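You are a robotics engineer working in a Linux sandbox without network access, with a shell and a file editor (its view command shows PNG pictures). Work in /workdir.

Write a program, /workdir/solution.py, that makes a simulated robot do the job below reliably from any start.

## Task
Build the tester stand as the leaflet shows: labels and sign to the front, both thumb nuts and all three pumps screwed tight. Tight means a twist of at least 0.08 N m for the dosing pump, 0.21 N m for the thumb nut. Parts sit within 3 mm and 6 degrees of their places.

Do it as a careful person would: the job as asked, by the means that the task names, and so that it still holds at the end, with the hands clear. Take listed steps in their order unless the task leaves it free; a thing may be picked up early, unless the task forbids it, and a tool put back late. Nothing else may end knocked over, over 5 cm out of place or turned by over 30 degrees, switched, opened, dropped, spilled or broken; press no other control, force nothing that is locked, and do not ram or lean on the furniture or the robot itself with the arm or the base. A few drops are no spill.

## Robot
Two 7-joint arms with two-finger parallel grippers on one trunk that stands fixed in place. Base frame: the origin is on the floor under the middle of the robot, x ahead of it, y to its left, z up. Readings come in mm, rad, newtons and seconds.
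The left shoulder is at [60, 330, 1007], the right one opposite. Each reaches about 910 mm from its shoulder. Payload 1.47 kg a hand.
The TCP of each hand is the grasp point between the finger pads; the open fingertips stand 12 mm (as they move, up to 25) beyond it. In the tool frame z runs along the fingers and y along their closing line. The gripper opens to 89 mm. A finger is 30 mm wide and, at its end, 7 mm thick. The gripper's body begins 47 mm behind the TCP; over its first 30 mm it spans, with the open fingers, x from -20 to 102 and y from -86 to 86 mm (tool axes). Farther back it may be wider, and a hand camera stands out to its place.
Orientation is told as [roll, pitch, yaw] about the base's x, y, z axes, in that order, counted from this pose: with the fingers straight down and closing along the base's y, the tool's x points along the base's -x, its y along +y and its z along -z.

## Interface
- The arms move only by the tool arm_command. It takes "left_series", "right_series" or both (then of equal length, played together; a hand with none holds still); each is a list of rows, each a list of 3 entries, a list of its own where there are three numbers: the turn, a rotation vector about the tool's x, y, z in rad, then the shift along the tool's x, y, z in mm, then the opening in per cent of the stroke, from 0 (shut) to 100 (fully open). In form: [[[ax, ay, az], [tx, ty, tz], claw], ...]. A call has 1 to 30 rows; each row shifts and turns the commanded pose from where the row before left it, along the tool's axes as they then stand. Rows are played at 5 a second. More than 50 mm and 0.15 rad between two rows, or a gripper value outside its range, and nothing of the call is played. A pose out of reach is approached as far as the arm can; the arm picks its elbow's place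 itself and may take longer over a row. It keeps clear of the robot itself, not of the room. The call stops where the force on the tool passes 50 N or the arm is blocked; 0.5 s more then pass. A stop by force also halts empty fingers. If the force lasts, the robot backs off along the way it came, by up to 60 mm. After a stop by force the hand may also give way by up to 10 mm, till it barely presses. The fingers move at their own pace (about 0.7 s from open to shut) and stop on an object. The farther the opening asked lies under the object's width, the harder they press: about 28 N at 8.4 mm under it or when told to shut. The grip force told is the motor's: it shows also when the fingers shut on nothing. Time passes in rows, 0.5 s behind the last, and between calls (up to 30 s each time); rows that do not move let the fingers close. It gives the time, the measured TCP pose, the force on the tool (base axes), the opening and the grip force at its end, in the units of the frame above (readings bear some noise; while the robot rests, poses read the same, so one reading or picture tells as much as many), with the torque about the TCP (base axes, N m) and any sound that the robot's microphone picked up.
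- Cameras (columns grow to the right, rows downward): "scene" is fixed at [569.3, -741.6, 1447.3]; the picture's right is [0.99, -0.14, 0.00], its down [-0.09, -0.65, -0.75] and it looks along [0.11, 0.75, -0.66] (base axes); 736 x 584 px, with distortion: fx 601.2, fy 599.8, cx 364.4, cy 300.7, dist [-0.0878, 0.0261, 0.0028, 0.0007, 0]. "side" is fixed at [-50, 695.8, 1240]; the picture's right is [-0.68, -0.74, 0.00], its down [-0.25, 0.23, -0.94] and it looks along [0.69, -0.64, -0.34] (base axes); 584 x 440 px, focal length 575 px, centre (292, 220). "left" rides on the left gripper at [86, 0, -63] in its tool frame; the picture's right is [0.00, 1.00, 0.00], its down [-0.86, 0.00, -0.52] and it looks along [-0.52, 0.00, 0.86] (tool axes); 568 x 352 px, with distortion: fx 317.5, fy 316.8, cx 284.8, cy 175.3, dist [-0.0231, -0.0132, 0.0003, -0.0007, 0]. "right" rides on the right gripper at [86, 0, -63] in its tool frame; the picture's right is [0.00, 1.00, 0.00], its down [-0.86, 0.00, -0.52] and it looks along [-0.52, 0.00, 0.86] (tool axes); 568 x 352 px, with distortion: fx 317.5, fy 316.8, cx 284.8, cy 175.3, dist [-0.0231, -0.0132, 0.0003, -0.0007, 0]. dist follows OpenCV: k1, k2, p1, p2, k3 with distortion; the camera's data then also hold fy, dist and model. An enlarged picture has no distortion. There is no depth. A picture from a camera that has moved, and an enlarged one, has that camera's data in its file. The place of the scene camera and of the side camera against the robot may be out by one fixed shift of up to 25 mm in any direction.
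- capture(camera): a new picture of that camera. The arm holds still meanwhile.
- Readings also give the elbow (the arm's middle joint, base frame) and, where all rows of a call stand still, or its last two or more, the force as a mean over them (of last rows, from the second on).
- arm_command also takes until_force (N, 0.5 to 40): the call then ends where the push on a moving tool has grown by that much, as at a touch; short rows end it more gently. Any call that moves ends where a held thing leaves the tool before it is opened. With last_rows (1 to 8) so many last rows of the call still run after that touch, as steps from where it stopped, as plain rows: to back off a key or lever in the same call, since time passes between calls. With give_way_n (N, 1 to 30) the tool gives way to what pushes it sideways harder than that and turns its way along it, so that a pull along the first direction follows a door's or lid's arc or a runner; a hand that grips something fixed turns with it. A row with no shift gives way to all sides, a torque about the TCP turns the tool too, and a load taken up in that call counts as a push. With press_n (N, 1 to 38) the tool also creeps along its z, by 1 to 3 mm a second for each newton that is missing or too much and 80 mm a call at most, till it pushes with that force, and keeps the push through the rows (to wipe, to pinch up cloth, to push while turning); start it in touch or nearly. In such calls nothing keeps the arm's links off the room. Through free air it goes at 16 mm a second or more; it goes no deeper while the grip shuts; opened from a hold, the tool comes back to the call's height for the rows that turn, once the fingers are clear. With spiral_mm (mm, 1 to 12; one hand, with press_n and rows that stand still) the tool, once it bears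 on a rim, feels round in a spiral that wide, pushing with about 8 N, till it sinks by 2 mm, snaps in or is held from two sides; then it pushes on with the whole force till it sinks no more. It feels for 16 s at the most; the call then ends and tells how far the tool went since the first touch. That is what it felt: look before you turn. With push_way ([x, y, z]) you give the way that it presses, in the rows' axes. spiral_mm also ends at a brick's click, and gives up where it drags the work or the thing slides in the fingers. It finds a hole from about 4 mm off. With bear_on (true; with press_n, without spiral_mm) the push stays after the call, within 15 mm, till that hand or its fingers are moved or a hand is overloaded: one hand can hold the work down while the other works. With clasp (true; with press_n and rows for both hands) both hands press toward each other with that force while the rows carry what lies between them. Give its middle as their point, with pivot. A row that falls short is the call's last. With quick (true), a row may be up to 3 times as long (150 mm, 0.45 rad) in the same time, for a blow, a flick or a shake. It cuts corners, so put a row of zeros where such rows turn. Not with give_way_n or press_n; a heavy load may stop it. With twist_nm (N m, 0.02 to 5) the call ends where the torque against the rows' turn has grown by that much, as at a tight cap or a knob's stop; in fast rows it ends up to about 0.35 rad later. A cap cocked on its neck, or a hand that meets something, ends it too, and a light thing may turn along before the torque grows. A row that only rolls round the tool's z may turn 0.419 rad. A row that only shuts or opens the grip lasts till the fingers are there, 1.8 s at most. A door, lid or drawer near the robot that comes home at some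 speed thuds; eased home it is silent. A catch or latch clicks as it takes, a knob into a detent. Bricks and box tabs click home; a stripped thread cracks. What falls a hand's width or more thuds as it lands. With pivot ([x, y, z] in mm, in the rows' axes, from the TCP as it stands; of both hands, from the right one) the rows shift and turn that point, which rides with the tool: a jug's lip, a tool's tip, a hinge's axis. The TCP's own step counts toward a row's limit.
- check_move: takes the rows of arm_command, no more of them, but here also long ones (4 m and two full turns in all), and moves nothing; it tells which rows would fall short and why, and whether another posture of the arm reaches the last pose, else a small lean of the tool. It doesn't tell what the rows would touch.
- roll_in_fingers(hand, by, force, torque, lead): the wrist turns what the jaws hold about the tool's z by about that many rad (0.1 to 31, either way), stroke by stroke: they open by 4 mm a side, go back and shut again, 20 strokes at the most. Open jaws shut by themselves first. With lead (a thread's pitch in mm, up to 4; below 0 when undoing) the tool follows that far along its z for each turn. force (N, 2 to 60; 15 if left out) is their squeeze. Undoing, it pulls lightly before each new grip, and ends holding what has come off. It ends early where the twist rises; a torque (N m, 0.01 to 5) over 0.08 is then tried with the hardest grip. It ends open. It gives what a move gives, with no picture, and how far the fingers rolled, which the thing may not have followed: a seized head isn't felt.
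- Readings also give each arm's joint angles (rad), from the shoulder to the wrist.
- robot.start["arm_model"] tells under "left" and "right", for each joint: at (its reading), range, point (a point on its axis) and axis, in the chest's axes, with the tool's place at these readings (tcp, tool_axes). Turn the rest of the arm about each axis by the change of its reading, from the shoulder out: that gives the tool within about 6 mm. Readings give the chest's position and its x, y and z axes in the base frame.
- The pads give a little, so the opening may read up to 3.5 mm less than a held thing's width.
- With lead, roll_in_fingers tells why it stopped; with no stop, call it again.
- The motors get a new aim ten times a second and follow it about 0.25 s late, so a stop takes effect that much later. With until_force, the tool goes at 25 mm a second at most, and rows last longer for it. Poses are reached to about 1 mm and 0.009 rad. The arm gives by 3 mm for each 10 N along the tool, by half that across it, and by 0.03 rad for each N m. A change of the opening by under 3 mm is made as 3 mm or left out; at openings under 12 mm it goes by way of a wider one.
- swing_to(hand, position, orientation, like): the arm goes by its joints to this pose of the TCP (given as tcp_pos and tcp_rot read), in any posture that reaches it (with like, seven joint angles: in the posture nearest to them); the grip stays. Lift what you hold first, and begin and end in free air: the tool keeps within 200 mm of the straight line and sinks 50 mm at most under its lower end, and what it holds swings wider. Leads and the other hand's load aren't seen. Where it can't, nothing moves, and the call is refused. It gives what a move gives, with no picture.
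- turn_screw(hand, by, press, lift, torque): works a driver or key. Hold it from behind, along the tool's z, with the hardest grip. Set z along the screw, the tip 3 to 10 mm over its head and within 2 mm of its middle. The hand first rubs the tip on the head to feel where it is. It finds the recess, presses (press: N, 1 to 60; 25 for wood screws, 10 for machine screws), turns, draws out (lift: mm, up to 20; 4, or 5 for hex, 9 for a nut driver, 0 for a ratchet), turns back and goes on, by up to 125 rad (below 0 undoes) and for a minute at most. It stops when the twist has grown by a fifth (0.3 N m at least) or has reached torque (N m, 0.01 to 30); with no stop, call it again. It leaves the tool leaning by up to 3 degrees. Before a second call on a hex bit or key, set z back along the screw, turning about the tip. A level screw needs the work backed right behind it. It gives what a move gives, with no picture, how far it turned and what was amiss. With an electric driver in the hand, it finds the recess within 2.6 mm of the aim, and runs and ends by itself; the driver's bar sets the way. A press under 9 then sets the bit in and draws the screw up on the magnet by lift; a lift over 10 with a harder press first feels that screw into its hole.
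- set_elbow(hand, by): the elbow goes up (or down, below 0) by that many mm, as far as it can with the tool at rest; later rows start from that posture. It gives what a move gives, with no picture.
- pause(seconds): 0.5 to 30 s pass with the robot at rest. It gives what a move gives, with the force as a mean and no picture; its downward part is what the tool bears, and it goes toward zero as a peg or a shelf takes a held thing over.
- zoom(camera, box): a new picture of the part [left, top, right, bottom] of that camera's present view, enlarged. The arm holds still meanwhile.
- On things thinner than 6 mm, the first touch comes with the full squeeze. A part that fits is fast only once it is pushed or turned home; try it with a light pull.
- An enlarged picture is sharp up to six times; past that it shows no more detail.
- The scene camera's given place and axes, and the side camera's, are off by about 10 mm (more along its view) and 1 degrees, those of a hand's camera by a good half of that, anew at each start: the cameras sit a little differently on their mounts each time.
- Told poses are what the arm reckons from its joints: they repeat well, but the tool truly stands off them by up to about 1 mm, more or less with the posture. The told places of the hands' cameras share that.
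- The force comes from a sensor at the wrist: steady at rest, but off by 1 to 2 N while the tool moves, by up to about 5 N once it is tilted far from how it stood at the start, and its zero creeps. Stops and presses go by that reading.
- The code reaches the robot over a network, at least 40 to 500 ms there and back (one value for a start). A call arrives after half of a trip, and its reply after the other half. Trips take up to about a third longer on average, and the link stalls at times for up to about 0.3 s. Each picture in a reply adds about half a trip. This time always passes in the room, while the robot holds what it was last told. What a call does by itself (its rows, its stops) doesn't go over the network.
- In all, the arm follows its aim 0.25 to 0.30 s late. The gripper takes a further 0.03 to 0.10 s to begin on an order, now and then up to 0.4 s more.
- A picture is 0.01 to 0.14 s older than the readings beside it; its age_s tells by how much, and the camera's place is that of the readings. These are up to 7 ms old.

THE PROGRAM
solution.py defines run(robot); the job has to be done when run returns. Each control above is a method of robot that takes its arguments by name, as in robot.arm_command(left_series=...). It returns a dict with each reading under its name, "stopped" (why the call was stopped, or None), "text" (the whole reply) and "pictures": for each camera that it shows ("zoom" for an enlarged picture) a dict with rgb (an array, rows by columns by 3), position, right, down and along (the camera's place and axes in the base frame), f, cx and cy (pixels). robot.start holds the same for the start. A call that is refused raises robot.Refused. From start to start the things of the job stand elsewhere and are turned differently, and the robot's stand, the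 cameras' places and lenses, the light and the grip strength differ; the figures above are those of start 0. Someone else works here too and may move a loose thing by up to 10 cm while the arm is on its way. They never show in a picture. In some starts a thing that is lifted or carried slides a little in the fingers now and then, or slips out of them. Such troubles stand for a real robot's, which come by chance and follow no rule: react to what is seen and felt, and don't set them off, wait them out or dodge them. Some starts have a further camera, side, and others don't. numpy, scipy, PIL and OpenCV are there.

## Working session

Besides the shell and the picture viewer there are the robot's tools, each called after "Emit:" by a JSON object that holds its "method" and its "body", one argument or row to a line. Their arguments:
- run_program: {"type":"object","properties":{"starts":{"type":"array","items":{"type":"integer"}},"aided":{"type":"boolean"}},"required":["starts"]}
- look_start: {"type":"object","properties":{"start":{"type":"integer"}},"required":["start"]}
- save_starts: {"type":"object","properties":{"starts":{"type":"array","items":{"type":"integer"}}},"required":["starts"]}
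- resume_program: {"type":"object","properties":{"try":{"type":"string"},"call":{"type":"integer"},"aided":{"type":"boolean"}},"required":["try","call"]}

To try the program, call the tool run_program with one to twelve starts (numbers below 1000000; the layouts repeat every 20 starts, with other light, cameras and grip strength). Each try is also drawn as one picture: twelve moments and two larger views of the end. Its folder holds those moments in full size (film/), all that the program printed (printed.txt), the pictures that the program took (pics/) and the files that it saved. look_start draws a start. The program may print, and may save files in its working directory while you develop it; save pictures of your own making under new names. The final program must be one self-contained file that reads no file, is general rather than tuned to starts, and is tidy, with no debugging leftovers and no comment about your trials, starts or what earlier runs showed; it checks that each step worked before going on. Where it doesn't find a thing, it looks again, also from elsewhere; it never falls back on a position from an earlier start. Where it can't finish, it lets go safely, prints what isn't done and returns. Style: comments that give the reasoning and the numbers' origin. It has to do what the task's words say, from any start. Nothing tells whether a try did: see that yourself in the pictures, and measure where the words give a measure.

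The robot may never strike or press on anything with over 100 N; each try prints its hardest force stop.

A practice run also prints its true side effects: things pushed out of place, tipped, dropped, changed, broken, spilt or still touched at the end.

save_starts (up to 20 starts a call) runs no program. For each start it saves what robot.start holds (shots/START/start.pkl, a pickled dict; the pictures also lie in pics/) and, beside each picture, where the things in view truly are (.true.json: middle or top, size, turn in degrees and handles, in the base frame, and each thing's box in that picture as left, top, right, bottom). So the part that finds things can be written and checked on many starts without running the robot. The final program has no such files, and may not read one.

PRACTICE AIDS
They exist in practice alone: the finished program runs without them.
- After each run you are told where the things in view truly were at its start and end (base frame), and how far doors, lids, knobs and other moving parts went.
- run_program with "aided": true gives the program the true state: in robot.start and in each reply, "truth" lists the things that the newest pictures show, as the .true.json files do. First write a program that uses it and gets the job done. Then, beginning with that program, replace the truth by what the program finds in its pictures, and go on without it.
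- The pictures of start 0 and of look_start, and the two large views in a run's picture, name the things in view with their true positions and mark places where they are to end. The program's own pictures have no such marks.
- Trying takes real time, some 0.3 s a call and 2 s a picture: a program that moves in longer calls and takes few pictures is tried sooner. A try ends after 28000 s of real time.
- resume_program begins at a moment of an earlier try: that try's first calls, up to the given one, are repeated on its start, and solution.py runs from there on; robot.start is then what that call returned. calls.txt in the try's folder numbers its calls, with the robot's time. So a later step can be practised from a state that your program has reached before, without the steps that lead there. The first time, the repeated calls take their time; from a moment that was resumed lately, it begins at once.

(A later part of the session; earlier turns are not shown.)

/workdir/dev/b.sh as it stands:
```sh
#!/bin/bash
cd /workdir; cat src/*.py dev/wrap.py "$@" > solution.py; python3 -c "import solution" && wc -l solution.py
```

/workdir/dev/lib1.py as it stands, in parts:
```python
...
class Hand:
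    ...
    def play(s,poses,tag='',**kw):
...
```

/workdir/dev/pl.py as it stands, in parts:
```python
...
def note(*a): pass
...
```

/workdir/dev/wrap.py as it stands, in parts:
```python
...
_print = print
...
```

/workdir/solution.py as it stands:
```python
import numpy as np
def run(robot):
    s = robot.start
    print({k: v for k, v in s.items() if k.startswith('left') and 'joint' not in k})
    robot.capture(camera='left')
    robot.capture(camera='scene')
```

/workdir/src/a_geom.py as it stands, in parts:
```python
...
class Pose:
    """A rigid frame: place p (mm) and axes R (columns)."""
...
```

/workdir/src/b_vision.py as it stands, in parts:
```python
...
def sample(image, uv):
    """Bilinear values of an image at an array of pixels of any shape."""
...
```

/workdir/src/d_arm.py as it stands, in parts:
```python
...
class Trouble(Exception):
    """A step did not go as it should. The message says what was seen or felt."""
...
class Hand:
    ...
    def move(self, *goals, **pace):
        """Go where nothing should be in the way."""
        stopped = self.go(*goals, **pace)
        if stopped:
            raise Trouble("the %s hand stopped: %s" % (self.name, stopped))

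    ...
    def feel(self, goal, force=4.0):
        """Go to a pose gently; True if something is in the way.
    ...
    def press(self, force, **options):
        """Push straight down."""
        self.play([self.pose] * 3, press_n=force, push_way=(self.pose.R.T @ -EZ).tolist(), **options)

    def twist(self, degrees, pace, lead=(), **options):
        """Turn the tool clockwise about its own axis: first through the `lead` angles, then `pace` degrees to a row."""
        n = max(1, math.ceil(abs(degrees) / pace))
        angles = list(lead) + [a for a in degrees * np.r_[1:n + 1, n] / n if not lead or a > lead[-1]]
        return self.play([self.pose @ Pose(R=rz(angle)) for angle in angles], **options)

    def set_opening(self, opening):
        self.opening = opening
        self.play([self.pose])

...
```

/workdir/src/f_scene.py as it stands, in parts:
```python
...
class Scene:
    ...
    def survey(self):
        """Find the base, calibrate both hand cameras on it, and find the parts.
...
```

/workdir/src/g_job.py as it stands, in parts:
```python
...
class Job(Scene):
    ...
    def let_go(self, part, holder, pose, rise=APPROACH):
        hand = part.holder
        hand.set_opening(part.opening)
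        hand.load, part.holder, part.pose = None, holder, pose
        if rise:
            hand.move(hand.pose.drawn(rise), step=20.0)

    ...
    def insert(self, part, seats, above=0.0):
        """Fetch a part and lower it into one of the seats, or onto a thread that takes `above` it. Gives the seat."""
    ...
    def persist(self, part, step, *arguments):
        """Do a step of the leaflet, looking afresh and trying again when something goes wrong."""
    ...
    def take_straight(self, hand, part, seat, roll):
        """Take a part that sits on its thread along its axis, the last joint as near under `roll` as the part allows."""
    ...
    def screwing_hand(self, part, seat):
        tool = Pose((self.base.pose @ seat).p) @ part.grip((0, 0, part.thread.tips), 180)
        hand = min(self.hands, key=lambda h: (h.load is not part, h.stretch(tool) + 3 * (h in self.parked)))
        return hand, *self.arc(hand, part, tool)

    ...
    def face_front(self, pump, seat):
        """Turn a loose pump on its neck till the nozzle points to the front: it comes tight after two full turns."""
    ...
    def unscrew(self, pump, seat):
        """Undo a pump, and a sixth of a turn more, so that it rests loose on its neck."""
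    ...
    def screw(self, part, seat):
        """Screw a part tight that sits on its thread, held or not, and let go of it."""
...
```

```bash
cd /workdir && cat > dev/x20.py <<'EOF'
def experiment(job):
    import random
    steps = list(job.steps())
    pump = min([p for p in job.pumps if p.holder is None], key=lambda p: p.pose.p[1]); seats = steps[8][2]
    seat = job.insert(pump, seats, 6.0); job.let_go(pump, job.base, seat.up(6.0))
    hand, low, high = job.screwing_hand(pump, seats[0])
    job.take_straight(hand, pump, seats[0], 90)
    down = hand.pose
    res = collections.defaultdict(str)
    for rep in range(3):
      for push in (4.0, 8.0):
        for A in (0, 2, 5, 9, 13, 17, 22):
            hand.press(push)
            lead = [a for a in (0, 0, 0, 0, 1, 2, 4, 6, 9, 13, 19) if a < A] + [A, A]
            hand.play([hand.pose @ Pose(R=rz(a)) for a in lead], press_n=push)
            held = hand.feel(Pose(down.p + 4 * EZ, hand.pose.R), 5.0)
            res[push, A] += 'H' if held else '.'
            note('trial', push, A, held)
            if held:
                hand.move(Pose(down.p, hand.pose.R))
                hand.twist(-A - 25, 11.0, press_n=2.0)
                if hand.feel(Pose(down.p + 4 * EZ, hand.pose.R), 5.0):
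                    res[push, A] += '!'
                    hand.move(Pose(down.p, hand.pose.R)); hand.twist(-40, 11.0, press_n=2.0); hand.feel(Pose(down.p + 4 * EZ, hand.pose.R), 5.0)
            hand.move(down.up(4)); hand.feel(down)
    for k in sorted(res): _print(k, res[k])
EOF
python3 dev/res.py 053_start130 8 dev/x20.py
```

```text
2256 solution.py
resume 053_start130 call 337 [26, 44, 61, 82, 103, 123, 186, 274, 337, 618, 682, 722]
```

Emit:
{"method": "resume_program", "body": {
  "try": "053_start130",
  "call": 337
}}

```text
start 130: the program ran to its end; ended at 1246 s after 275 calls; force stops 0; side effects: ts pump1 is still touched; picture: runs/056_start130/film.png
truly, at the start (base frame, mm): tester bottle middle [546.0, 310.0, 792.0], turned -98.0 degrees; tester bottle middle [575.0, 417.0, 792.0], turned -125.0 degrees; tester bottle middle [574.0, 198.0, 792.0], turned -82.0 degrees; locking plate middle [685.0, 330.0, 758.0], turned -90.0 degrees; drip tray middle [643.0, -266.0, 749.0], turned -96.0 degrees; tester sign middle [770.0, 290.0, 841.0], turned -90.0 degrees; dosing pump middle [748.0, -230.0, 812.0], turned -90.0 degrees; dosing pump middle [748.0, -300.0, 812.0], turned -90.0 degrees; dosing pump middle [748.0, -370.0, 812.0], turned -90.0 degrees; thumb nut middle [580.0, -206.0, 748.0], turned -103.0 degrees; thumb nut middle [540.0, -260.0, 748.0], turned -112.0 degrees; tester stand base middle [700.0, 0.0, 801.0], turned -90.0 degrees
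truly, at the end (base frame, mm): tester bottle middle [711.0, 71.0, 806.0], turned -90.0 degrees; tester bottle middle [710.0, 0.0, 807.0], turned -89.0 degrees; tester bottle middle [710.0, -72.0, 806.0], turned -91.0 degrees; locking plate middle [711.0, -1.0, 839.0], turned -90.0 degrees; drip tray middle [659.0, 0.0, 763.0], turned -90.0 degrees; tester sign middle [772.0, 290.0, 841.0], turned -90.0 degrees; dosing pump middle [748.0, -230.0, 812.0], turned -90.0 degrees; dosing pump middle [704.0, 0.0, 834.0], turned -96.0 degrees; dosing pump middle [703.0, -72.0, 827.0], turned -92.0 degrees; thumb nut middle [710.0, 126.0, 850.0], turned -118.0 degrees; thumb nut middle [710.0, -126.0, 850.0], turned -144.0 degrees; tester stand base middle [700.0, 0.0, 801.0], turned -90.0 degrees; leaflet middle [948.0, 56.0, 873.0], turned -107.0 degrees
(4.0, 0) ...
(4.0, 2) ...
(4.0, 5) ...
(4.0, 9) ...
(4.0, 13) ...
(4.0, 17) ...
(4.0, 22) ...
(8.0, 0) ...
(8.0, 2) ...
(8.0, 5) ...
(8.0, 9) ...
(8.0, 13) ...
(8.0, 17) ...
(8.0, 22) ...
calls 275 shots 3 wall 895
```

```bash
cd /workdir && dev/T 056_start130 14 30 m | cut -c1-170; echo ...; dev/T 056_start130 50 75 m | cut -c1-170
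```

```text
14 r n=2  (707.3, -1.0, 888.4; yaw -172.8, tilt 5.9) F[-0.4  0.4  0. ] M[-0.04 -0.07 -0.01] w=30.4
15 r n=7 {'until_force': 4.0} (707.7, -0.5, 886.4; yaw -172.8, tilt 5.9) F[-0.4  0.3  0.7] M[-0.03 -0.05  0.  ] w=30.4 STOP row 5 (right hand): touch
   # spiral dosing pump 5.1
16 r n=3 {'press_n': 6.0, 'spiral_mm': 3.0} (705.8, 1.3, 881.2; yaw -172.9, tilt 6.4) F[ 0.4 -0.3  1.2] M[-0.01 -0.05 -0.01] w=30.4 STOP row 3 (right hand): it sank and b
   # short dosing pump -0.1
17 r n=1  (705.8, 1.3, 881.1; yaw -172.9, tilt 6.4) F[-0.1  0.3  0.3] M[-0.02 -0.03  0.  ] w=42.8
18 r n=5  (705.2, 1.5, 952.0; yaw -172.8, tilt 7.4) F[-0.1  0.2  0.2] M[ 0.   -0.02 -0.01] w=42.8
19 r n=2  (707.1, -1.2, 945.6; yaw -172.3, tilt 7.0) F[-0.1  0.4  0.2] M[-0.05 -0.03 -0.01] w=42.8
20 capt r shot 2
21 r n=2  (707.7, -0.8, 920.7; yaw -172.8, tilt 5.3) F[-0.2  0.3  0.4] M[-0.03 -0.05  0.  ] w=42.8
22 r n=13 {'until_force': 4.0} (708.9, -0.7, 876.8; yaw -172.5, tilt 3.7) F[-0.2  0.3  0.3] M[-0.03 -0.05  0.  ] w=42.8
23 r n=1  (708.9, -0.6, 877.0; yaw -172.3, tilt 3.8) F[-0.3  0.7  0.4] M[-0.04 -0.05  0.  ] w=30.4
24 r n=3 {'press_n': 4.0} (708.9, -0.4, 876.9; yaw -172.3, tilt 3.8) F[-0.5  0.7  3.9] M[-0.11  0.   -0.01] w=30.4
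25 r n=2 {'press_n': 4.0} (708.9, -0.5, 876.9; yaw -172.5, tilt 3.8) F[-0.5  0.6  3.9] M[-0.1  -0.01  0.  ] w=30.4
26 r n=3 {'until_force': 5.0} (708.9, -0.8, 877.5; yaw -172.4, tilt 3.6) F[-0.4  0.4 -0.9] M[-0.07 -0.08  0.  ] w=30.4
   # trial 4.0 0 False
27 r n=2  (708.7, -0.7, 881.4; yaw -172.4, tilt 3.7) F[-0.2  0.3  0.1] M[-0.02 -0.04  0.  ] w=30.4
28 r n=3 {'until_force': 4.0} (708.4, -0.8, 876.6; yaw -172.3, tilt 3.8) F[0.2 0.5 1. ] M[-0.05 -0.04  0.  ] w=30.4
29 r n=3 {'press_n': 4.0} (708.3, -0.7, 876.5; yaw -172.3, tilt 3.8) F[0.1 0.4 4.2] M[-0.1   0.02  0.  ] w=30.4
30 r n=7 {'press_n': 4.0} (708.2, -0.8, 876.5; yaw -174.5, tilt 3.9) F[ 0.2 -0.2  3.8] M[-0.2   0.06  0.02] w=30.4
...
50 r n=2 {'until_force': 4.0} (708.8, -0.4, 877.3; yaw -172.0, tilt 3.6) F[-0.6  0.  -4.7] M[-0.25  0.06 -0.02] w=30.4
51 r n=3 {'press_n': 4.0} (709.7, -0.2, 876.7; yaw -172.0, tilt 4.0) F[-3.4 -1.6  5.8] M[-0.37  0.11 -0.01] w=30.4
52 r n=12 {'press_n': 4.0} (709.4, -1.3, 876.9; yaw 170.6, tilt 4.0) F[-1.1 -2.3  4.1] M[-0.37  0.03  0.02] w=30.4
53 r n=3 {'until_force': 5.0} (709.0, -0.9, 877.0; yaw 170.9, tilt 3.7) F[-0.1 -2.3  0.9] M[-0.34 -0.05  0.01] w=30.4
   # trial 4.0 17 False
54 r n=4  (707.9, -0.3, 877.3; yaw -172.5, tilt 3.9) F[-0.2 -2.  -5.9] M[-0.34  0.   -0.01] w=30.4
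55 r n=2 {'until_force': 4.0} (708.9, 0.5, 877.7; yaw -172.1, tilt 3.6) F[-0.3 -0.6 -7.1] M[-0.33  0.03 -0.01] w=30.4
56 r n=3 {'press_n': 4.0} (709.6, 0.2, 876.7; yaw -172.1, tilt 4.2) F[-2.8 -2.3  6.1] M[-0.38  0.09 -0.02] w=30.4
57 r n=13 {'press_n': 4.0} (709.6, -1.8, 876.8; yaw 165.7, tilt 4.1) F[-2.4 -2.8  3.4] M[-0.52  0.09  0.02] w=30.8
58 r n=3 {'until_force': 5.0} (709.1, -0.8, 876.9; yaw 165.6, tilt 4.0) F[-0.4 -3.4  0.2] M[-0.49 -0.02  0.01] w=30.8
   # trial 4.0 22 False
59 r n=4  (708.7, 0.4, 877.5; yaw -172.2, tilt 3.4) F[ 1.1 -2.1 -5. ] M[-0.34  0.   -0.01] w=30.8
60 r n=2 {'until_force': 4.0} (707.4, 0.2, 877.2; yaw -172.1, tilt 4.2) F[ 0.  -1.4 -1.1] M[-0.23 -0.03 -0.01] w=30.8 STOP row 2 (right hand): touch
61 r n=2  (707.1, 0.6, 877.2; yaw -172.1, tilt 4.1) F[ 0.6 -2.5 -1.7] M[-0.27 -0.06  0.  ] w=30.8
62 r n=3 {'until_force': 4.0} (708.9, 0.2, 877.5; yaw -172.1, tilt 3.5) F[-0.6 -1.4 -1.6] M[-0.2   0.03  0.  ] w=30.8
63 r n=3 {'press_n': 8.0} (709.3, 0.5, 876.6; yaw -172.2, tilt 4.0) F[-0.7 -2.3  8. ] M[-0.24  0.09 -0.03] w=30.8
64 r n=2 {'press_n': 8.0} (709.3, 0.5, 876.6; yaw -172.2, tilt 4.0) F[-0.9 -2.3  8. ] M[-0.24  0.07 -0.03] w=30.8
65 r n=3 {'until_force': 5.0} (709.3, 0.6, 876.7; yaw -172.2, tilt 4.0) F[ 0.2 -0.5  0.2] M[-0.04 -0.05 -0.01] w=30.8 STOP row 3 (right hand): touch
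66 r n=2  (709.3, 0.5, 876.7; yaw -172.2, tilt 4.1) F[-0.8 -0.7  2.8] M[-0.04 -0.03  0.  ] w=30.8
67 r n=4 {'until_force': 5.0} (709.5, 0.4, 877.8; yaw -172.2, tilt 4.0) F[-0.3  0.2 -1.7] M[ 0.   -0.04  0.  ] w=30.8
   # trial 8.0 0 False
68 r n=2  (708.7, -0.4, 877.6; yaw -172.2, tilt 4.0) F[ 0.6  1.9 -8.3] M[ 0.05 -0.11 -0.01] w=30.4
69 r n=2 {'until_force': 4.0} (709.1, -0.7, 877.6; yaw -172.2, tilt 3.4) F[-1.7  2.1 -9.9] M[-0.01 -0.04  0.  ] w=30.4
70 r n=3 {'press_n': 8.0} (709.8, -1.0, 876.7; yaw -172.3, tilt 4.0) F[-3.7 -0.1  9.5] M[-0.19  0.14 -0.01] w=30.4
71 r n=7 {'press_n': 8.0} (709.7, -0.7, 876.7; yaw -174.5, tilt 4.0) F[-2.7 -0.2  7.5] M[-0.17  0.12  0.02] w=30.4
72 r n=3 {'until_force': 5.0} (709.8, -0.9, 876.8; yaw -174.5, tilt 4.0) F[-0.6  0.4 -0.2] M[-0.01 -0.03  0.01] w=30.4 STOP row 3 (right hand): touch
73 r n=2  (709.6, -0.7, 876.7; yaw -174.5, tilt 4.0) F[-0.8  0.4  2.8] M[-0.08 -0.01  0.  ] w=30.4
74 r n=4 {'until_force': 5.0} (709.4, -1.1, 877.5; yaw -174.5, tilt 3.9) F[-0.4  0.2 -1.8] M[-0.02 -0.07  0.  ] w=30.4
   # trial 8.0 2 False
75 r n=2  (709.3, -0.6, 877.6; yaw -172.6, tilt 3.9) F[ 1.6  0.4 -9.7] M[-0.05 -0.16 -0.01] w=30.4
```

```bash
cd /workdir && cat > dev/x20.py <<'EOF'
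def experiment(job):
    steps = list(job.steps())
    pump = min([p for p in job.pumps if p.holder is None], key=lambda p: p.pose.p[1]); seats = steps[8][2]
    seat = job.insert(pump, seats, 6.0); job.let_go(pump, job.base, seat.up(6.0))
    hand, low, high = job.screwing_hand(pump, seats[0])
    job.take_straight(hand, pump, seats[0], 90)
    down = hand.pose
    res = collections.defaultdict(str)
    def held():
        for _ in range(8):
            hand.play([hand.pose.up(1.5)])
            if hand.pose.p[2] > down.p[2] + 2.5: return False
            if hand.force[2] < -4: return True
        return None
    for rep in range(3):
      for push in (4.0, 8.0):
        for A in (0, 2, 5, 9, 17):
            hand.press(push)
            lead = [a for a in (0, 0, 0, 0, 1, 2, 4, 6, 9, 13, 19) if a < A] + [A, A]
            hand.play([hand.pose @ Pose(R=rz(a)) for a in lead], press_n=push)
            h = held()
            res[push, A] += 'H' if h else '.'
            note('trial', push, A, h)
            while h:
                hand.twist(-A - 20, 11.0, press_n=2.0)
                h = held()
                if h: res[push, A] += '!'
                if res[push, A].count('!') > 6: raise Trouble(str(dict(res)))
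            hand.move(down.up(4)); hand.feel(down)
    for k in sorted(res): _print(k, res[k])
EOF
python3 dev/res.py 053_start130 8 dev/x20.py
```

```text
2260 solution.py
resume 053_start130 call 337 [26, 44, 61, 82, 103, 123, 186, 274, 337, 618, 682, 722]
```

Emit:
{"method": "resume_program", "body": {
  "try": "053_start130",
  "call": 337
}}

```text
start 130: the program ran to its end; ended at 1199 s after 273 calls; force stops 0; side effects: ts pump1 is still touched; picture: runs/057_start130/film.png
truly, at the start (base frame, mm): tester bottle middle [546.0, 310.0, 792.0], turned -98.0 degrees; tester bottle middle [575.0, 417.0, 792.0], turned -125.0 degrees; tester bottle middle [574.0, 198.0, 792.0], turned -82.0 degrees; locking plate middle [685.0, 330.0, 758.0], turned -90.0 degrees; drip tray middle [643.0, -266.0, 749.0], turned -96.0 degrees; tester sign middle [770.0, 290.0, 841.0], turned -90.0 degrees; dosing pump middle [748.0, -230.0, 812.0], turned -90.0 degrees; dosing pump middle [748.0, -300.0, 812.0], turned -90.0 degrees; dosing pump middle [748.0, -370.0, 812.0], turned -90.0 degrees; thumb nut middle [580.0, -206.0, 748.0], turned -103.0 degrees; thumb nut middle [540.0, -260.0, 748.0], turned -112.0 degrees; tester stand base middle [700.0, 0.0, 801.0], turned -90.0 degrees
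truly, at the end (base frame, mm): tester bottle middle [702.0, 72.0, 806.0], turned -88.0 degrees; tester bottle middle [704.0, 1.0, 806.0], turned -88.0 degrees; tester bottle middle [707.0, -71.0, 806.0], turned -89.0 degrees; locking plate middle [705.0, 0.0, 839.0], turned -88.0 degrees; drip tray middle [653.0, -1.0, 763.0], turned -87.0 degrees; tester sign middle [772.0, 290.0, 841.0], turned -90.0 degrees; dosing pump middle [748.0, -230.0, 812.0], turned -90.0 degrees; dosing pump middle [697.0, 3.0, 838.0], turned -127.0 degrees; dosing pump middle [701.0, -71.0, 827.0], turned -89.0 degrees; thumb nut middle [699.0, 127.0, 850.0], turned -116.0 degrees; thumb nut middle [710.0, -125.0, 850.0], turned -142.0 degrees; tester stand base middle [694.0, 0.0, 801.0], turned -88.0 degrees; leaflet middle [948.0, 56.0, 873.0], turned -107.0 degrees
(4.0, 0) ...
(4.0, 2) H..
(4.0, 5) ...
(4.0, 9) ...
(4.0, 17) ...
(8.0, 0) ...
(8.0, 2) ...
(8.0, 5) H..
(8.0, 9) H..
(8.0, 17) ...
calls 273 shots 3 wall 814
```

```bash
cd /workdir && dev/T 057_start130 22 150 m | sed -E 's/\{[^}]*press[^}]*\}/P/; s/\{[^}]*until[^}]*\}/U/; s/ w=.*//; s/, tilt [0-9.]+//; s/ M\[.*//' | awk '{printf "%s%s", $0, (/trial/?"\n":" | ")}' | sed -E 's/ r n=/:/g; s/\(([0-9.]+), ([-0-9.]+), /(/g; s/F\[ *[-0-9.]+ +[-0-9.]+ +([-0-9.]+) *\]/\1/g; s/; yaw//g' | cut -c1-520
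```

```text
22:13 U (876.2 -172.5) 0.3 | 23:1  (876.2 -172.5) 0.3 | 24:3 P (876.2 -172.5) 4.7 | 25:2 P (876.2 -172.6) 3.7 | 26:1  (876.2 -172.6) 3.1 | 27:1  (876.2 -172.6) 1.2 | 28:1  (877.0 -172.5) -2.1 | 29:1  (879.8 -172.5) -0.1 |    # trial 4.0 0 False
30:2  (879.8 -172.6) -0.1 | 31:2 U (876.0 -172.6) 1.2 | 32:3 P (876.0 -172.6) 4. | 33:7 P (875.9 -174.7) 3.5 | 34:1  (876.0 -174.7) 2.5 | 35:1  (876.0 -174.7) 1.2 | 36:1  (877.0 -174.7) -1.4 | 37:1  (877.1 -174.7) -3.8 | 38:1  (877.2 -174.6) -8.5 |    # trial 4.0 2 True
39:3 P (876.6 -153.2) 4.4 | 40:1  (876.6 -153.1) 4.2 | 41:1  (876.6 -153.1) 2.8 | 42:1  (876.6 -153.1) 2.6 | 43:1  (876.7 -153.1) 1.4 | 44:1  (876.7 -153.0) 0.5 | 45:1  (876.7 -153.0) -3.2 | 46:1  (879.9 -152.7) 0. | 47:4  (880.0 -172.4) -0.6 | 48:2 U (876.7 -172.5) 0.4 | 49:2  (878.9 -172.4) 0. | 50:3 U (877.3 -172.4) 0.5 | 51:3 P (876.8 -172.4) 5.2 | 52:9 P (876.9 -177.5) 4.3 | 53:1  (877.0 -177.6) 2.7 | 54:1  (877.0 -177.6) 1.4 | 55:1  (877.0 -177.6) 0.3 | 56:1  (878.2 -177.6) -0.5 | 57:1  (879.1 -177.6) -0.7 | 
58:2  (880.9 -172.5) -0.5 | 59:3 U (877.0 -172.6) 1.1 | 60:3 P (877.0 -172.5) 3.6 | 61:10 P (876.9 178.8) 4.2 | 62:1  (876.9 178.8) 3.4 | 63:1  (876.9 178.8) 2.5 | 64:1  (877.2 178.8) 0. | 65:1  (879.3 178.8) 0.1 |    # trial 4.0 9 False
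66:3  (880.4 -172.7) -0.3 | 67:3 U (877.0 -172.9) 1.6 | 68:3 P (876.9 -172.9) 3.5 | 69:12 P (876.8 170.5) 4.2 | 70:1  (876.8 170.5) 2.4 | 71:1  (876.8 170.5) 1. | 72:1  (876.8 170.5) -1.2 | 73:1  (876.8 170.5) -2.5 | 74:1  (881.1 170.5) 0.3 |    # trial 4.0 17 False
75:4  (881.6 -172.6) 2.1 | 76:3 U (881.4 -172.5) 1. | 77:2  (883.3 -172.5) -0.1 | 78:5 U (881.2 -172.5) 0.5 | 79:3 P (881.3 -172.6) 7.8 | 80:2 P (881.2 -172.6) 7.6 | 81:1  (881.2 -172.6) 6.2 |    # trial 8.0 0 False
82:2  (881.2 -172.6) 7.3 | 83:3 U (881.3 -172.7) 1.1 | 84:2  (883.2 -172.7) 0. | 85:5 U (881.3 -172.7) 0.8 | 86:3 P (881.2 -172.8) 7.4 | 87:7 P (881.1 -174.5) 7.4 | 88:1  (881.1 -174.5) 6.6 |    # trial 8.0 2 False
89:2  (881.3 -172.8) 7.2 | 90:3 U (881.0 -172.2) 0.7 | 91:2  (883.0 -172.2) 0.1 | 92:5 U (881.0 -172.2) 0.7 | 93:3 P (881.1 -172.3) 6.5 | 94:9 P (876.0 -177.2) 7.7 | 95:1  (876.1 -177.2) 6.1 | 96:1  (876.1 -177.2) 4.3 | 97:1  (876.1 -177.2) 3.3 | 98:1  (876.1 -177.2) 0.9 | 99:1  (876.1 -177.2) -1.4 | 100:1  (876.8 -177.2) -4.5 |    # trial 8.0 5 True
101:4 P (876.3 -152.9) 4.5 | 102:1  (876.3 -153.0) 3.7 | 103:1  (876.3 -152.9) 2.9 | 104:1  (876.4 -152.9) 1. | 105:1  (876.4 -152.9) 0.4 | 106:1  (876.4 -152.9) -2.6 | 107:1  (879.6 -152.5) -0.1 | 108:4  (880.6 -172.5) -1.1 | 109:3 U (877.8 -172.6) -0.2 | 110:2  (879.8 -172.6) -0.2 | 111:3 U (876.8 -172.6) 0.2 | 112:3 P (876.7 -172.6) 7.6 | 113:10 P (876.6 178.4) 7.7 | 114:1  (876.5 178.4) 6.3 | 115:1  (876.4 178.3) 4.6 | 116:1  (876.5 178.3) 3.1 | 117:1  (876.4 178.3) 2.9 | 118:1  (876.5 178.3) 0.2 | 119:1  (876.
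121:4 P (876.6 -153.9) 3.3 | 122:1  (876.7 -153.8) 1.9 | 123:1  (876.7 -153.8) 1.3 | 124:1  (876.7 -153.8) -1.2 | 125:1  (876.8 -153.6) -2. | 126:1  (878.2 -152.5) 0.7 | 127:1  (878.7 -152.4) -0.9 | 128:1  (880.5 -152.4) -0.8 | 129:4  (880.7 -173.0) 3. | 130:3 U (880.6 -172.8) 1. | 131:2  (882.4 -172.8) -0.1 | 132:5 U (880.7 -172.6) 0.9 | 133:3 P (880.6 -172.5) 6.7 | 134:12 P (880.5 170.5) 7.8 | 135:1  (880.3 170.2) 5.9 |    # trial 8.0 17 False
136:4  (875.5 -173.0) 0.5 | 137:2 U (875.5 -173.2) 0.7 | 138:2  (875.5 -173.2) 2.2 | 139:2 U (875.5 -172.9) 1.1 | 140:3 P (875.5 -172.9) 3.9 | 141:2 P (875.5 -172.9) 3.9 | 142:1  (875.5 -172.9) 1.9 | 143:1  (875.5 -172.9) 0.5 | 144:1  (875.5 -172.8) -0.4 | 145:1  (875.5 -172.8) -2.3 | 146:1  (879.5 -172.4) -0.4 |    # trial 4.0 0 False
147:2  (880.4 -172.5) -0.2 | 148:3 U (880.2 -172.4) 3.4 | 149:3 P (880.1 -172.4) 3.3 | 150:7 P (879.9 -174.3) 3.5 | 
```

```bash
cd /workdir && cat > dev/x20.py <<'EOF'
def experiment(job):
    steps = list(job.steps())
    pump = min([p for p in job.pumps if p.holder is None], key=lambda p: p.pose.p[1]); seats = steps[8][2]
    seat = job.insert(pump, seats, 6.0); job.let_go(pump, job.base, seat.up(6.0))
    hand, low, high = job.screwing_hand(pump, seats[0])
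    job.take_straight(hand, pump, seats[0], 0)
    first = hand.pose
    res = collections.defaultdict(str)
    V = dict(slow4=(4., [0,0,0,0,1,2,4,6,6]), quick4=(4., [0,0,0,0,6,6]), slow8=(8., [0,0,0,0,1,2,4,6,6]), slow2=(2., [0,0,0,0,1,2,4,6,6]),
             long4=(4., [0,0,0,0,1,2,4,6,9,13,19,22,22]), back4=(4., [0,0,-10,-20,-20,-20,-19,-18,-16,-14,-14]))
    def held(z):
        hand.play([hand.pose.up(3.0)])
        for _ in range(8):
            if hand.pose.p[2] > z + 2.0: return False
            if hand.force[2] < -4.5: return True
            hand.play([hand.pose.up(1.2)])
        return None
    try:
      for rep in range(6):
        for name, (push, lead) in V.items():
            down = hand.pose
            hand.press(push); F = hand.force
            hand.play([hand.pose @ Pose(R=rz(a)) for a in lead], press_n=push)
            F2, M2, z = hand.force, hand.moment, hand.pose.p[2]
            h = held(down.p[2])
            res[name] += 'H' if h else '.'
            note('trial', name, h, 'z %.1f %.1f' % (down.p[2], z), down.p[:2], 'F', F, F2, 'M', M2)
            k = 0
            while h:
                hand.twist(-30, 11.0, press_n=2.0)
                h = held(down.p[2]); k += 1
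                if k > 3: raise Trouble('stuck')
            hand.move(Pose(hand.pose.p, first.R)); hand.feel(Pose(down.p - EZ, first.R), 3.0)
            if hand.pose.p[2] > down.p[2] + 2.5: hand.press(6.0, spiral_mm=3.0)
            hand.set_opening(pump.opening); hand.move(first.up(3)); hand.move(first); hand.set_opening(pump.width - 12)
    finally:
        for k in res: _print(k, res[k])
EOF
python3 dev/res.py 053_start130 8 dev/x20.py
```

```text
2267 solution.py
resume 053_start130 call 337 [26, 44, 61, 82, 103, 123, 186, 274, 337, 618, 682, 722]
```

Emit:
{"method": "resume_program", "body": {
  "try": "053_start130",
  "call": 337
}}

```text
start 130: the program ran to its end; ended at 1565 s after 544 calls; force stops 0; side effects: ts pump1 is still touched; picture: runs/058_start130/film.png
truly, at the start (base frame, mm): tester bottle middle [546.0, 310.0, 792.0], turned -98.0 degrees; tester bottle middle [575.0, 417.0, 792.0], turned -125.0 degrees; tester bottle middle [574.0, 198.0, 792.0], turned -82.0 degrees; locking plate middle [685.0, 330.0, 758.0], turned -90.0 degrees; drip tray middle [643.0, -266.0, 749.0], turned -96.0 degrees; tester sign middle [770.0, 290.0, 841.0], turned -90.0 degrees; dosing pump middle [748.0, -230.0, 812.0], turned -90.0 degrees; dosing pump middle [748.0, -300.0, 812.0], turned -90.0 degrees; dosing pump middle [748.0, -370.0, 812.0], turned -90.0 degrees; thumb nut middle [580.0, -206.0, 748.0], turned -103.0 degrees; thumb nut middle [540.0, -260.0, 748.0], turned -112.0 degrees; tester stand base middle [700.0, 0.0, 801.0], turned -90.0 degrees
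truly, at the end (base frame, mm): tester bottle middle [682.0, 70.0, 806.0], turned -82.0 degrees; tester bottle middle [692.0, -2.0, 806.0], turned -82.0 degrees; tester bottle middle [701.0, -72.0, 806.0], turned -83.0 degrees; locking plate middle [693.0, -1.0, 839.0], turned -83.0 degrees; drip tray middle [641.0, -7.0, 763.0], turned -82.0 degrees; tester sign middle [772.0, 290.0, 841.0], turned -90.0 degrees; dosing pump middle [748.0, -230.0, 812.0], turned -90.0 degrees; dosing pump middle [689.0, 4.0, 833.0], turned -159.0 degrees; dosing pump middle [695.0, -73.0, 827.0], turned -84.0 degrees; thumb nut middle [675.0, 124.0, 850.0], turned -110.0 degrees; thumb nut middle [708.0, -126.0, 850.0], turned -136.0 degrees; tester stand base middle [682.0, -2.0, 801.0], turned -82.0 degrees; leaflet middle [948.0, 56.0, 873.0], turned -107.0 degrees
slow4 H...HH
quick4 .....H
slow8 ......
slow2 ......
long4 HHHHHH
back4 ......
calls 544 shots 3 wall 1384
```

```bash
cd /workdir && grep "# trial" runs/058_start130/trace.txt | sed 's/   # trial //' | sort -s -k1,1 | cut -c1-130
```

```text
back4 False z 878.1 878.5 [708.79  -1.97] F [-1.2  0.8  4.7] [-0.2  2.1  3.5] M [ 0.06 -0.07 -0.01]
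back4 False z 878.1 878.2 [708.79  -1.37] F [-1.1  0.8  4.3] [-0.7  2.1  4.7] M [0.06 0.   0.  ]
back4 False z 878.8 879.1 [709.29  -0.87] F [-0.3  0.6  3.8] [-0.6  2.3  4.4] M [ 0.07  0.03 -0.02]
back4 False z 877.9 878.1 [709.09  -1.57] F [-0.5  0.5  3.9] [-1.1  2.   4.2] M [ 0.08 -0.05 -0.02]
back4 None z 877.7 873.0 [707.79  -1.47] F [-1.1 -0.3  3.5] [2.7 4.2 3.8] M [-0.09  0.13  0.  ]
back4 False z 881.3 882.0 [710.59  -0.37] F [8.9 6.5 4.6] [ 8.2 11.9  4.7] M [ 0.06 -0.01 -0.18]
long4 True z 877.1 877.4 [707.89  -2.17] F [-1.3 -0.4  4.5] [-0.5 -0.4  3.8] M [-0.2   0.01  0.01]
long4 True z 877.9 877.9 [709.39  -2.07] F [-0.8  0.8  4.5] [ 0.2 -0.1  4.4] M [-0.3   0.05  0.02]
long4 True z 878.3 878.5 [708.69  -1.17] F [-0.8  0.5  5.1] [-0.4 -0.9  4.3] M [-0.21  0.05  0.03]
long4 True z 877.9 877.8 [709.29  -1.47] F [-0.8  0.7  4.4] [-0.1 -1.   4.4] M [-0.24  0.03  0.03]
long4 True z 878.5 873.6 [707.79  -1.17] F [-0.8 -0.3  3.8] [-0.9 -2.5  1.3] M [-0.32  0.15  0.03]
long4 True z 878.9 878.6 [709.09  -1.37] F [-1.3  1.5  5. ] [-1.  -1.9  3.4] M [-0.26 -0.04  0.03]
quick4 False z 878.4 878.4 [708.39  -1.87] F [-0.6 -0.1  3.4] [0.6 0.1 3.8] M [-0.07 -0.05  0.01]
quick4 False z 878.2 877.8 [708.59  -1.87] F [-0.7  1.6  5. ] [-0.9  1.   3.9] M [-0.02  0.01  0.  ]
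quick4 False z 879.0 879.2 [708.69  -1.77] F [-0.4  0.7  4.2] [-0.3  0.9  4.4] M [-0.03 -0.05  0.  ]
quick4 False z 878.4 878.4 [708.59  -1.97] F [-0.4  0.4  3.6] [-0.7  0.8  4.7] M [-0.05 -0.02  0.01]
quick4 False z 878.0 873.6 [708.49  -1.47] F [-1.   0.9  4.4] [-0.6  0.2  0.4] M [ 0.04 -0.06  0.  ]
quick4 True z 877.6 877.4 [708.69  -1.67] F [0.  0.1 4.7] [-0.2 -0.7  4.3] M [-0.13 -0.01  0.  ]
slow2 False z 877.3 877.3 [708.89  -1.47] F [-0.5  0.2  2.7] [0.4 0.3 2.7] M [-0.05 -0.01  0.01]
slow2 False z 878.0 877.6 [709.19  -2.27] F [-0.3  1.1  2.5] [0.2 1.2 2.6] M [ 0.01 -0.02  0.  ]
slow2 False z 878.1 878.1 [708.59  -1.37] F [-0.5  0.6  2.9] [-0.9  0.3  2.6] M [ 0.02 -0.02  0.  ]
slow2 False z 878.6 878.5 [708.79  -1.87] F [-0.4  0.6  2.9] [-0.3  0.6  2.4] M [ 0.   -0.06 -0.01]
slow2 False z 878.1 877.9 [708.99  -0.77] F [-0.3  0.   2.3] [-0.3 -0.7  2.6] M [ 0.06 -0.06  0.  ]
slow2 False z 878.2 877.9 [708.79  -1.87] F [-0.5  1.1  3.4] [0.1 0.  2.5] M [ 0.   -0.06  0.  ]
slow4 True z 877.9 877.9 [708.89  -1.77] F [-0.2  0.6  5. ] [-0.2 -0.2  3.6] M [-0.19  0.02  0.  ]
slow4 False z 877.9 877.8 [709.09  -1.57] F [-0.8  0.8  4.4] [0.2 0.9 5. ] M [-0.06 -0.02  0.  ]
slow4 False z 877.9 877.9 [708.99  -1.07] F [-0.7  0.7  4.7] [-0.5  0.6  4.2] M [-0.02 -0.01  0.01]
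slow4 False z 878.1 878.1 [708.59  -1.47] F [-0.5  0.5  3.6] [-0.5  0.9  3.9] M [-0.04 -0.03  0.  ]
slow4 True z 878.3 878.1 [708.29  -1.17] F [-0.4  0.3  5. ] [ 0.  -0.4  4.7] M [-0.14 -0.03  0.02]
slow4 True z 877.6 877.6 [708.39  -1.67] F [-0.7  0.   4.1] [-0.5 -0.2  4.2] M [-0.19  0.07  0.01]
slow8 False z 878.2 878.3 [709.19  -1.97] F [-0.2  0.   7.2] [-0.4 -1.2  8.2] M [-0.15 -0.01  0.01]
slow8 False z 878.3 878.4 [708.79  -1.87] F [-0.5  1.   6.8] [-0.3  1.   8.2] M [-0.12  0.04  0.  ]
slow8 False z 878.4 878.1 [709.19  -1.47] F [-1.1  0.6  6.7] [-1.5  0.2  9.1] M [-0.08  0.05  0.  ]
slow8 False z 878.8 878.6 [709.19  -2.27] F [-1.4  0.7  6.8] [-0.1  0.8  7.3] M [-0.01  0.05  0.  ]
slow8 False z 877.8 877.5 [708.59  -2.37] F [-2.2 -0.9  8.1] [-2.5 -1.3  7.9] M [0.07 0.01 0.03]
slow8 False z 877.7 877.7 [709.09  -1.97] F [-0.8  0.9  7.8] [0.2 0.4 7.8] M [-0.06 -0.03 -0.01]
```

```bash
cd /workdir && cat > dev/x21.py <<'EOF'

import random
_V = dict(A=(4., (0,0,0,0,1,2,4,6,9,13,19)), B=(4., (0,0,-10,-20,-20,-20,-10,0)), F=(4., (0,0,0,0)+tuple(range(2,36,2))), G=(8., (0,0,0,0,1,2,4,6,9,13,19)))
_NOW = ['A']
_twist0 = Hand.twist
def _twist(self, degrees, pace, lead=(), **o):
    if lead:
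        o['press_n'], lead = _V[_NOW[0]]
    return _twist0(self, degrees, pace, lead, **o)
Hand.twist = _twist
_arc0 = Job.arc
def _arc(self, *a):
    lo, hi = _arc0(self, *a); return lo, min(hi, 150)
Job.arc = _arc
def _run(robot):
    job = Job(robot); job.survey(); steps = list(job.steps())
    random.seed(repr(job.base.pose) + repr(job.hands[0].mount.p))
    k = random.randrange(3); y = sorted(POCKETS.values())[k]
    job.persist(*[s for s in steps[1:4] if s[2][0].p[1] == y][0])
    pump, _, seats = steps[7 + k]
    def put(pump, seats):
        seat = job.insert(pump, seats, 6.0); job.let_go(pump, job.base, seat.up(6.0))
    job.persist(pump, put, seats)
    order = random.sample('ABFG', 4) + random.sample('ABFG', 4); out = []
    last = []
    nz = job.nozzle
    def nozzle(p):
        last.append(nz(p)); return last[-1]
    job.nozzle = nozzle
    try:
        for v in order:
            _NOW[0] = v
            job.face_front(pump, seats[0]); a = last[-1]
            job.screw(pump, seats[0]); b = job.nozzle(pump)
            out.append('%s %.0f/%.0f' % (v, a, b - a)); note('RESULT', v, k, round(a, 1), round(b - a, 1))
            if len(out) < 8: job.unscrew(pump, seats[0])
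    finally:
        _print('y', y, '; '.join(out))
EOF
dev/b.sh dev/x21.py
```

```text
2239 solution.py
```

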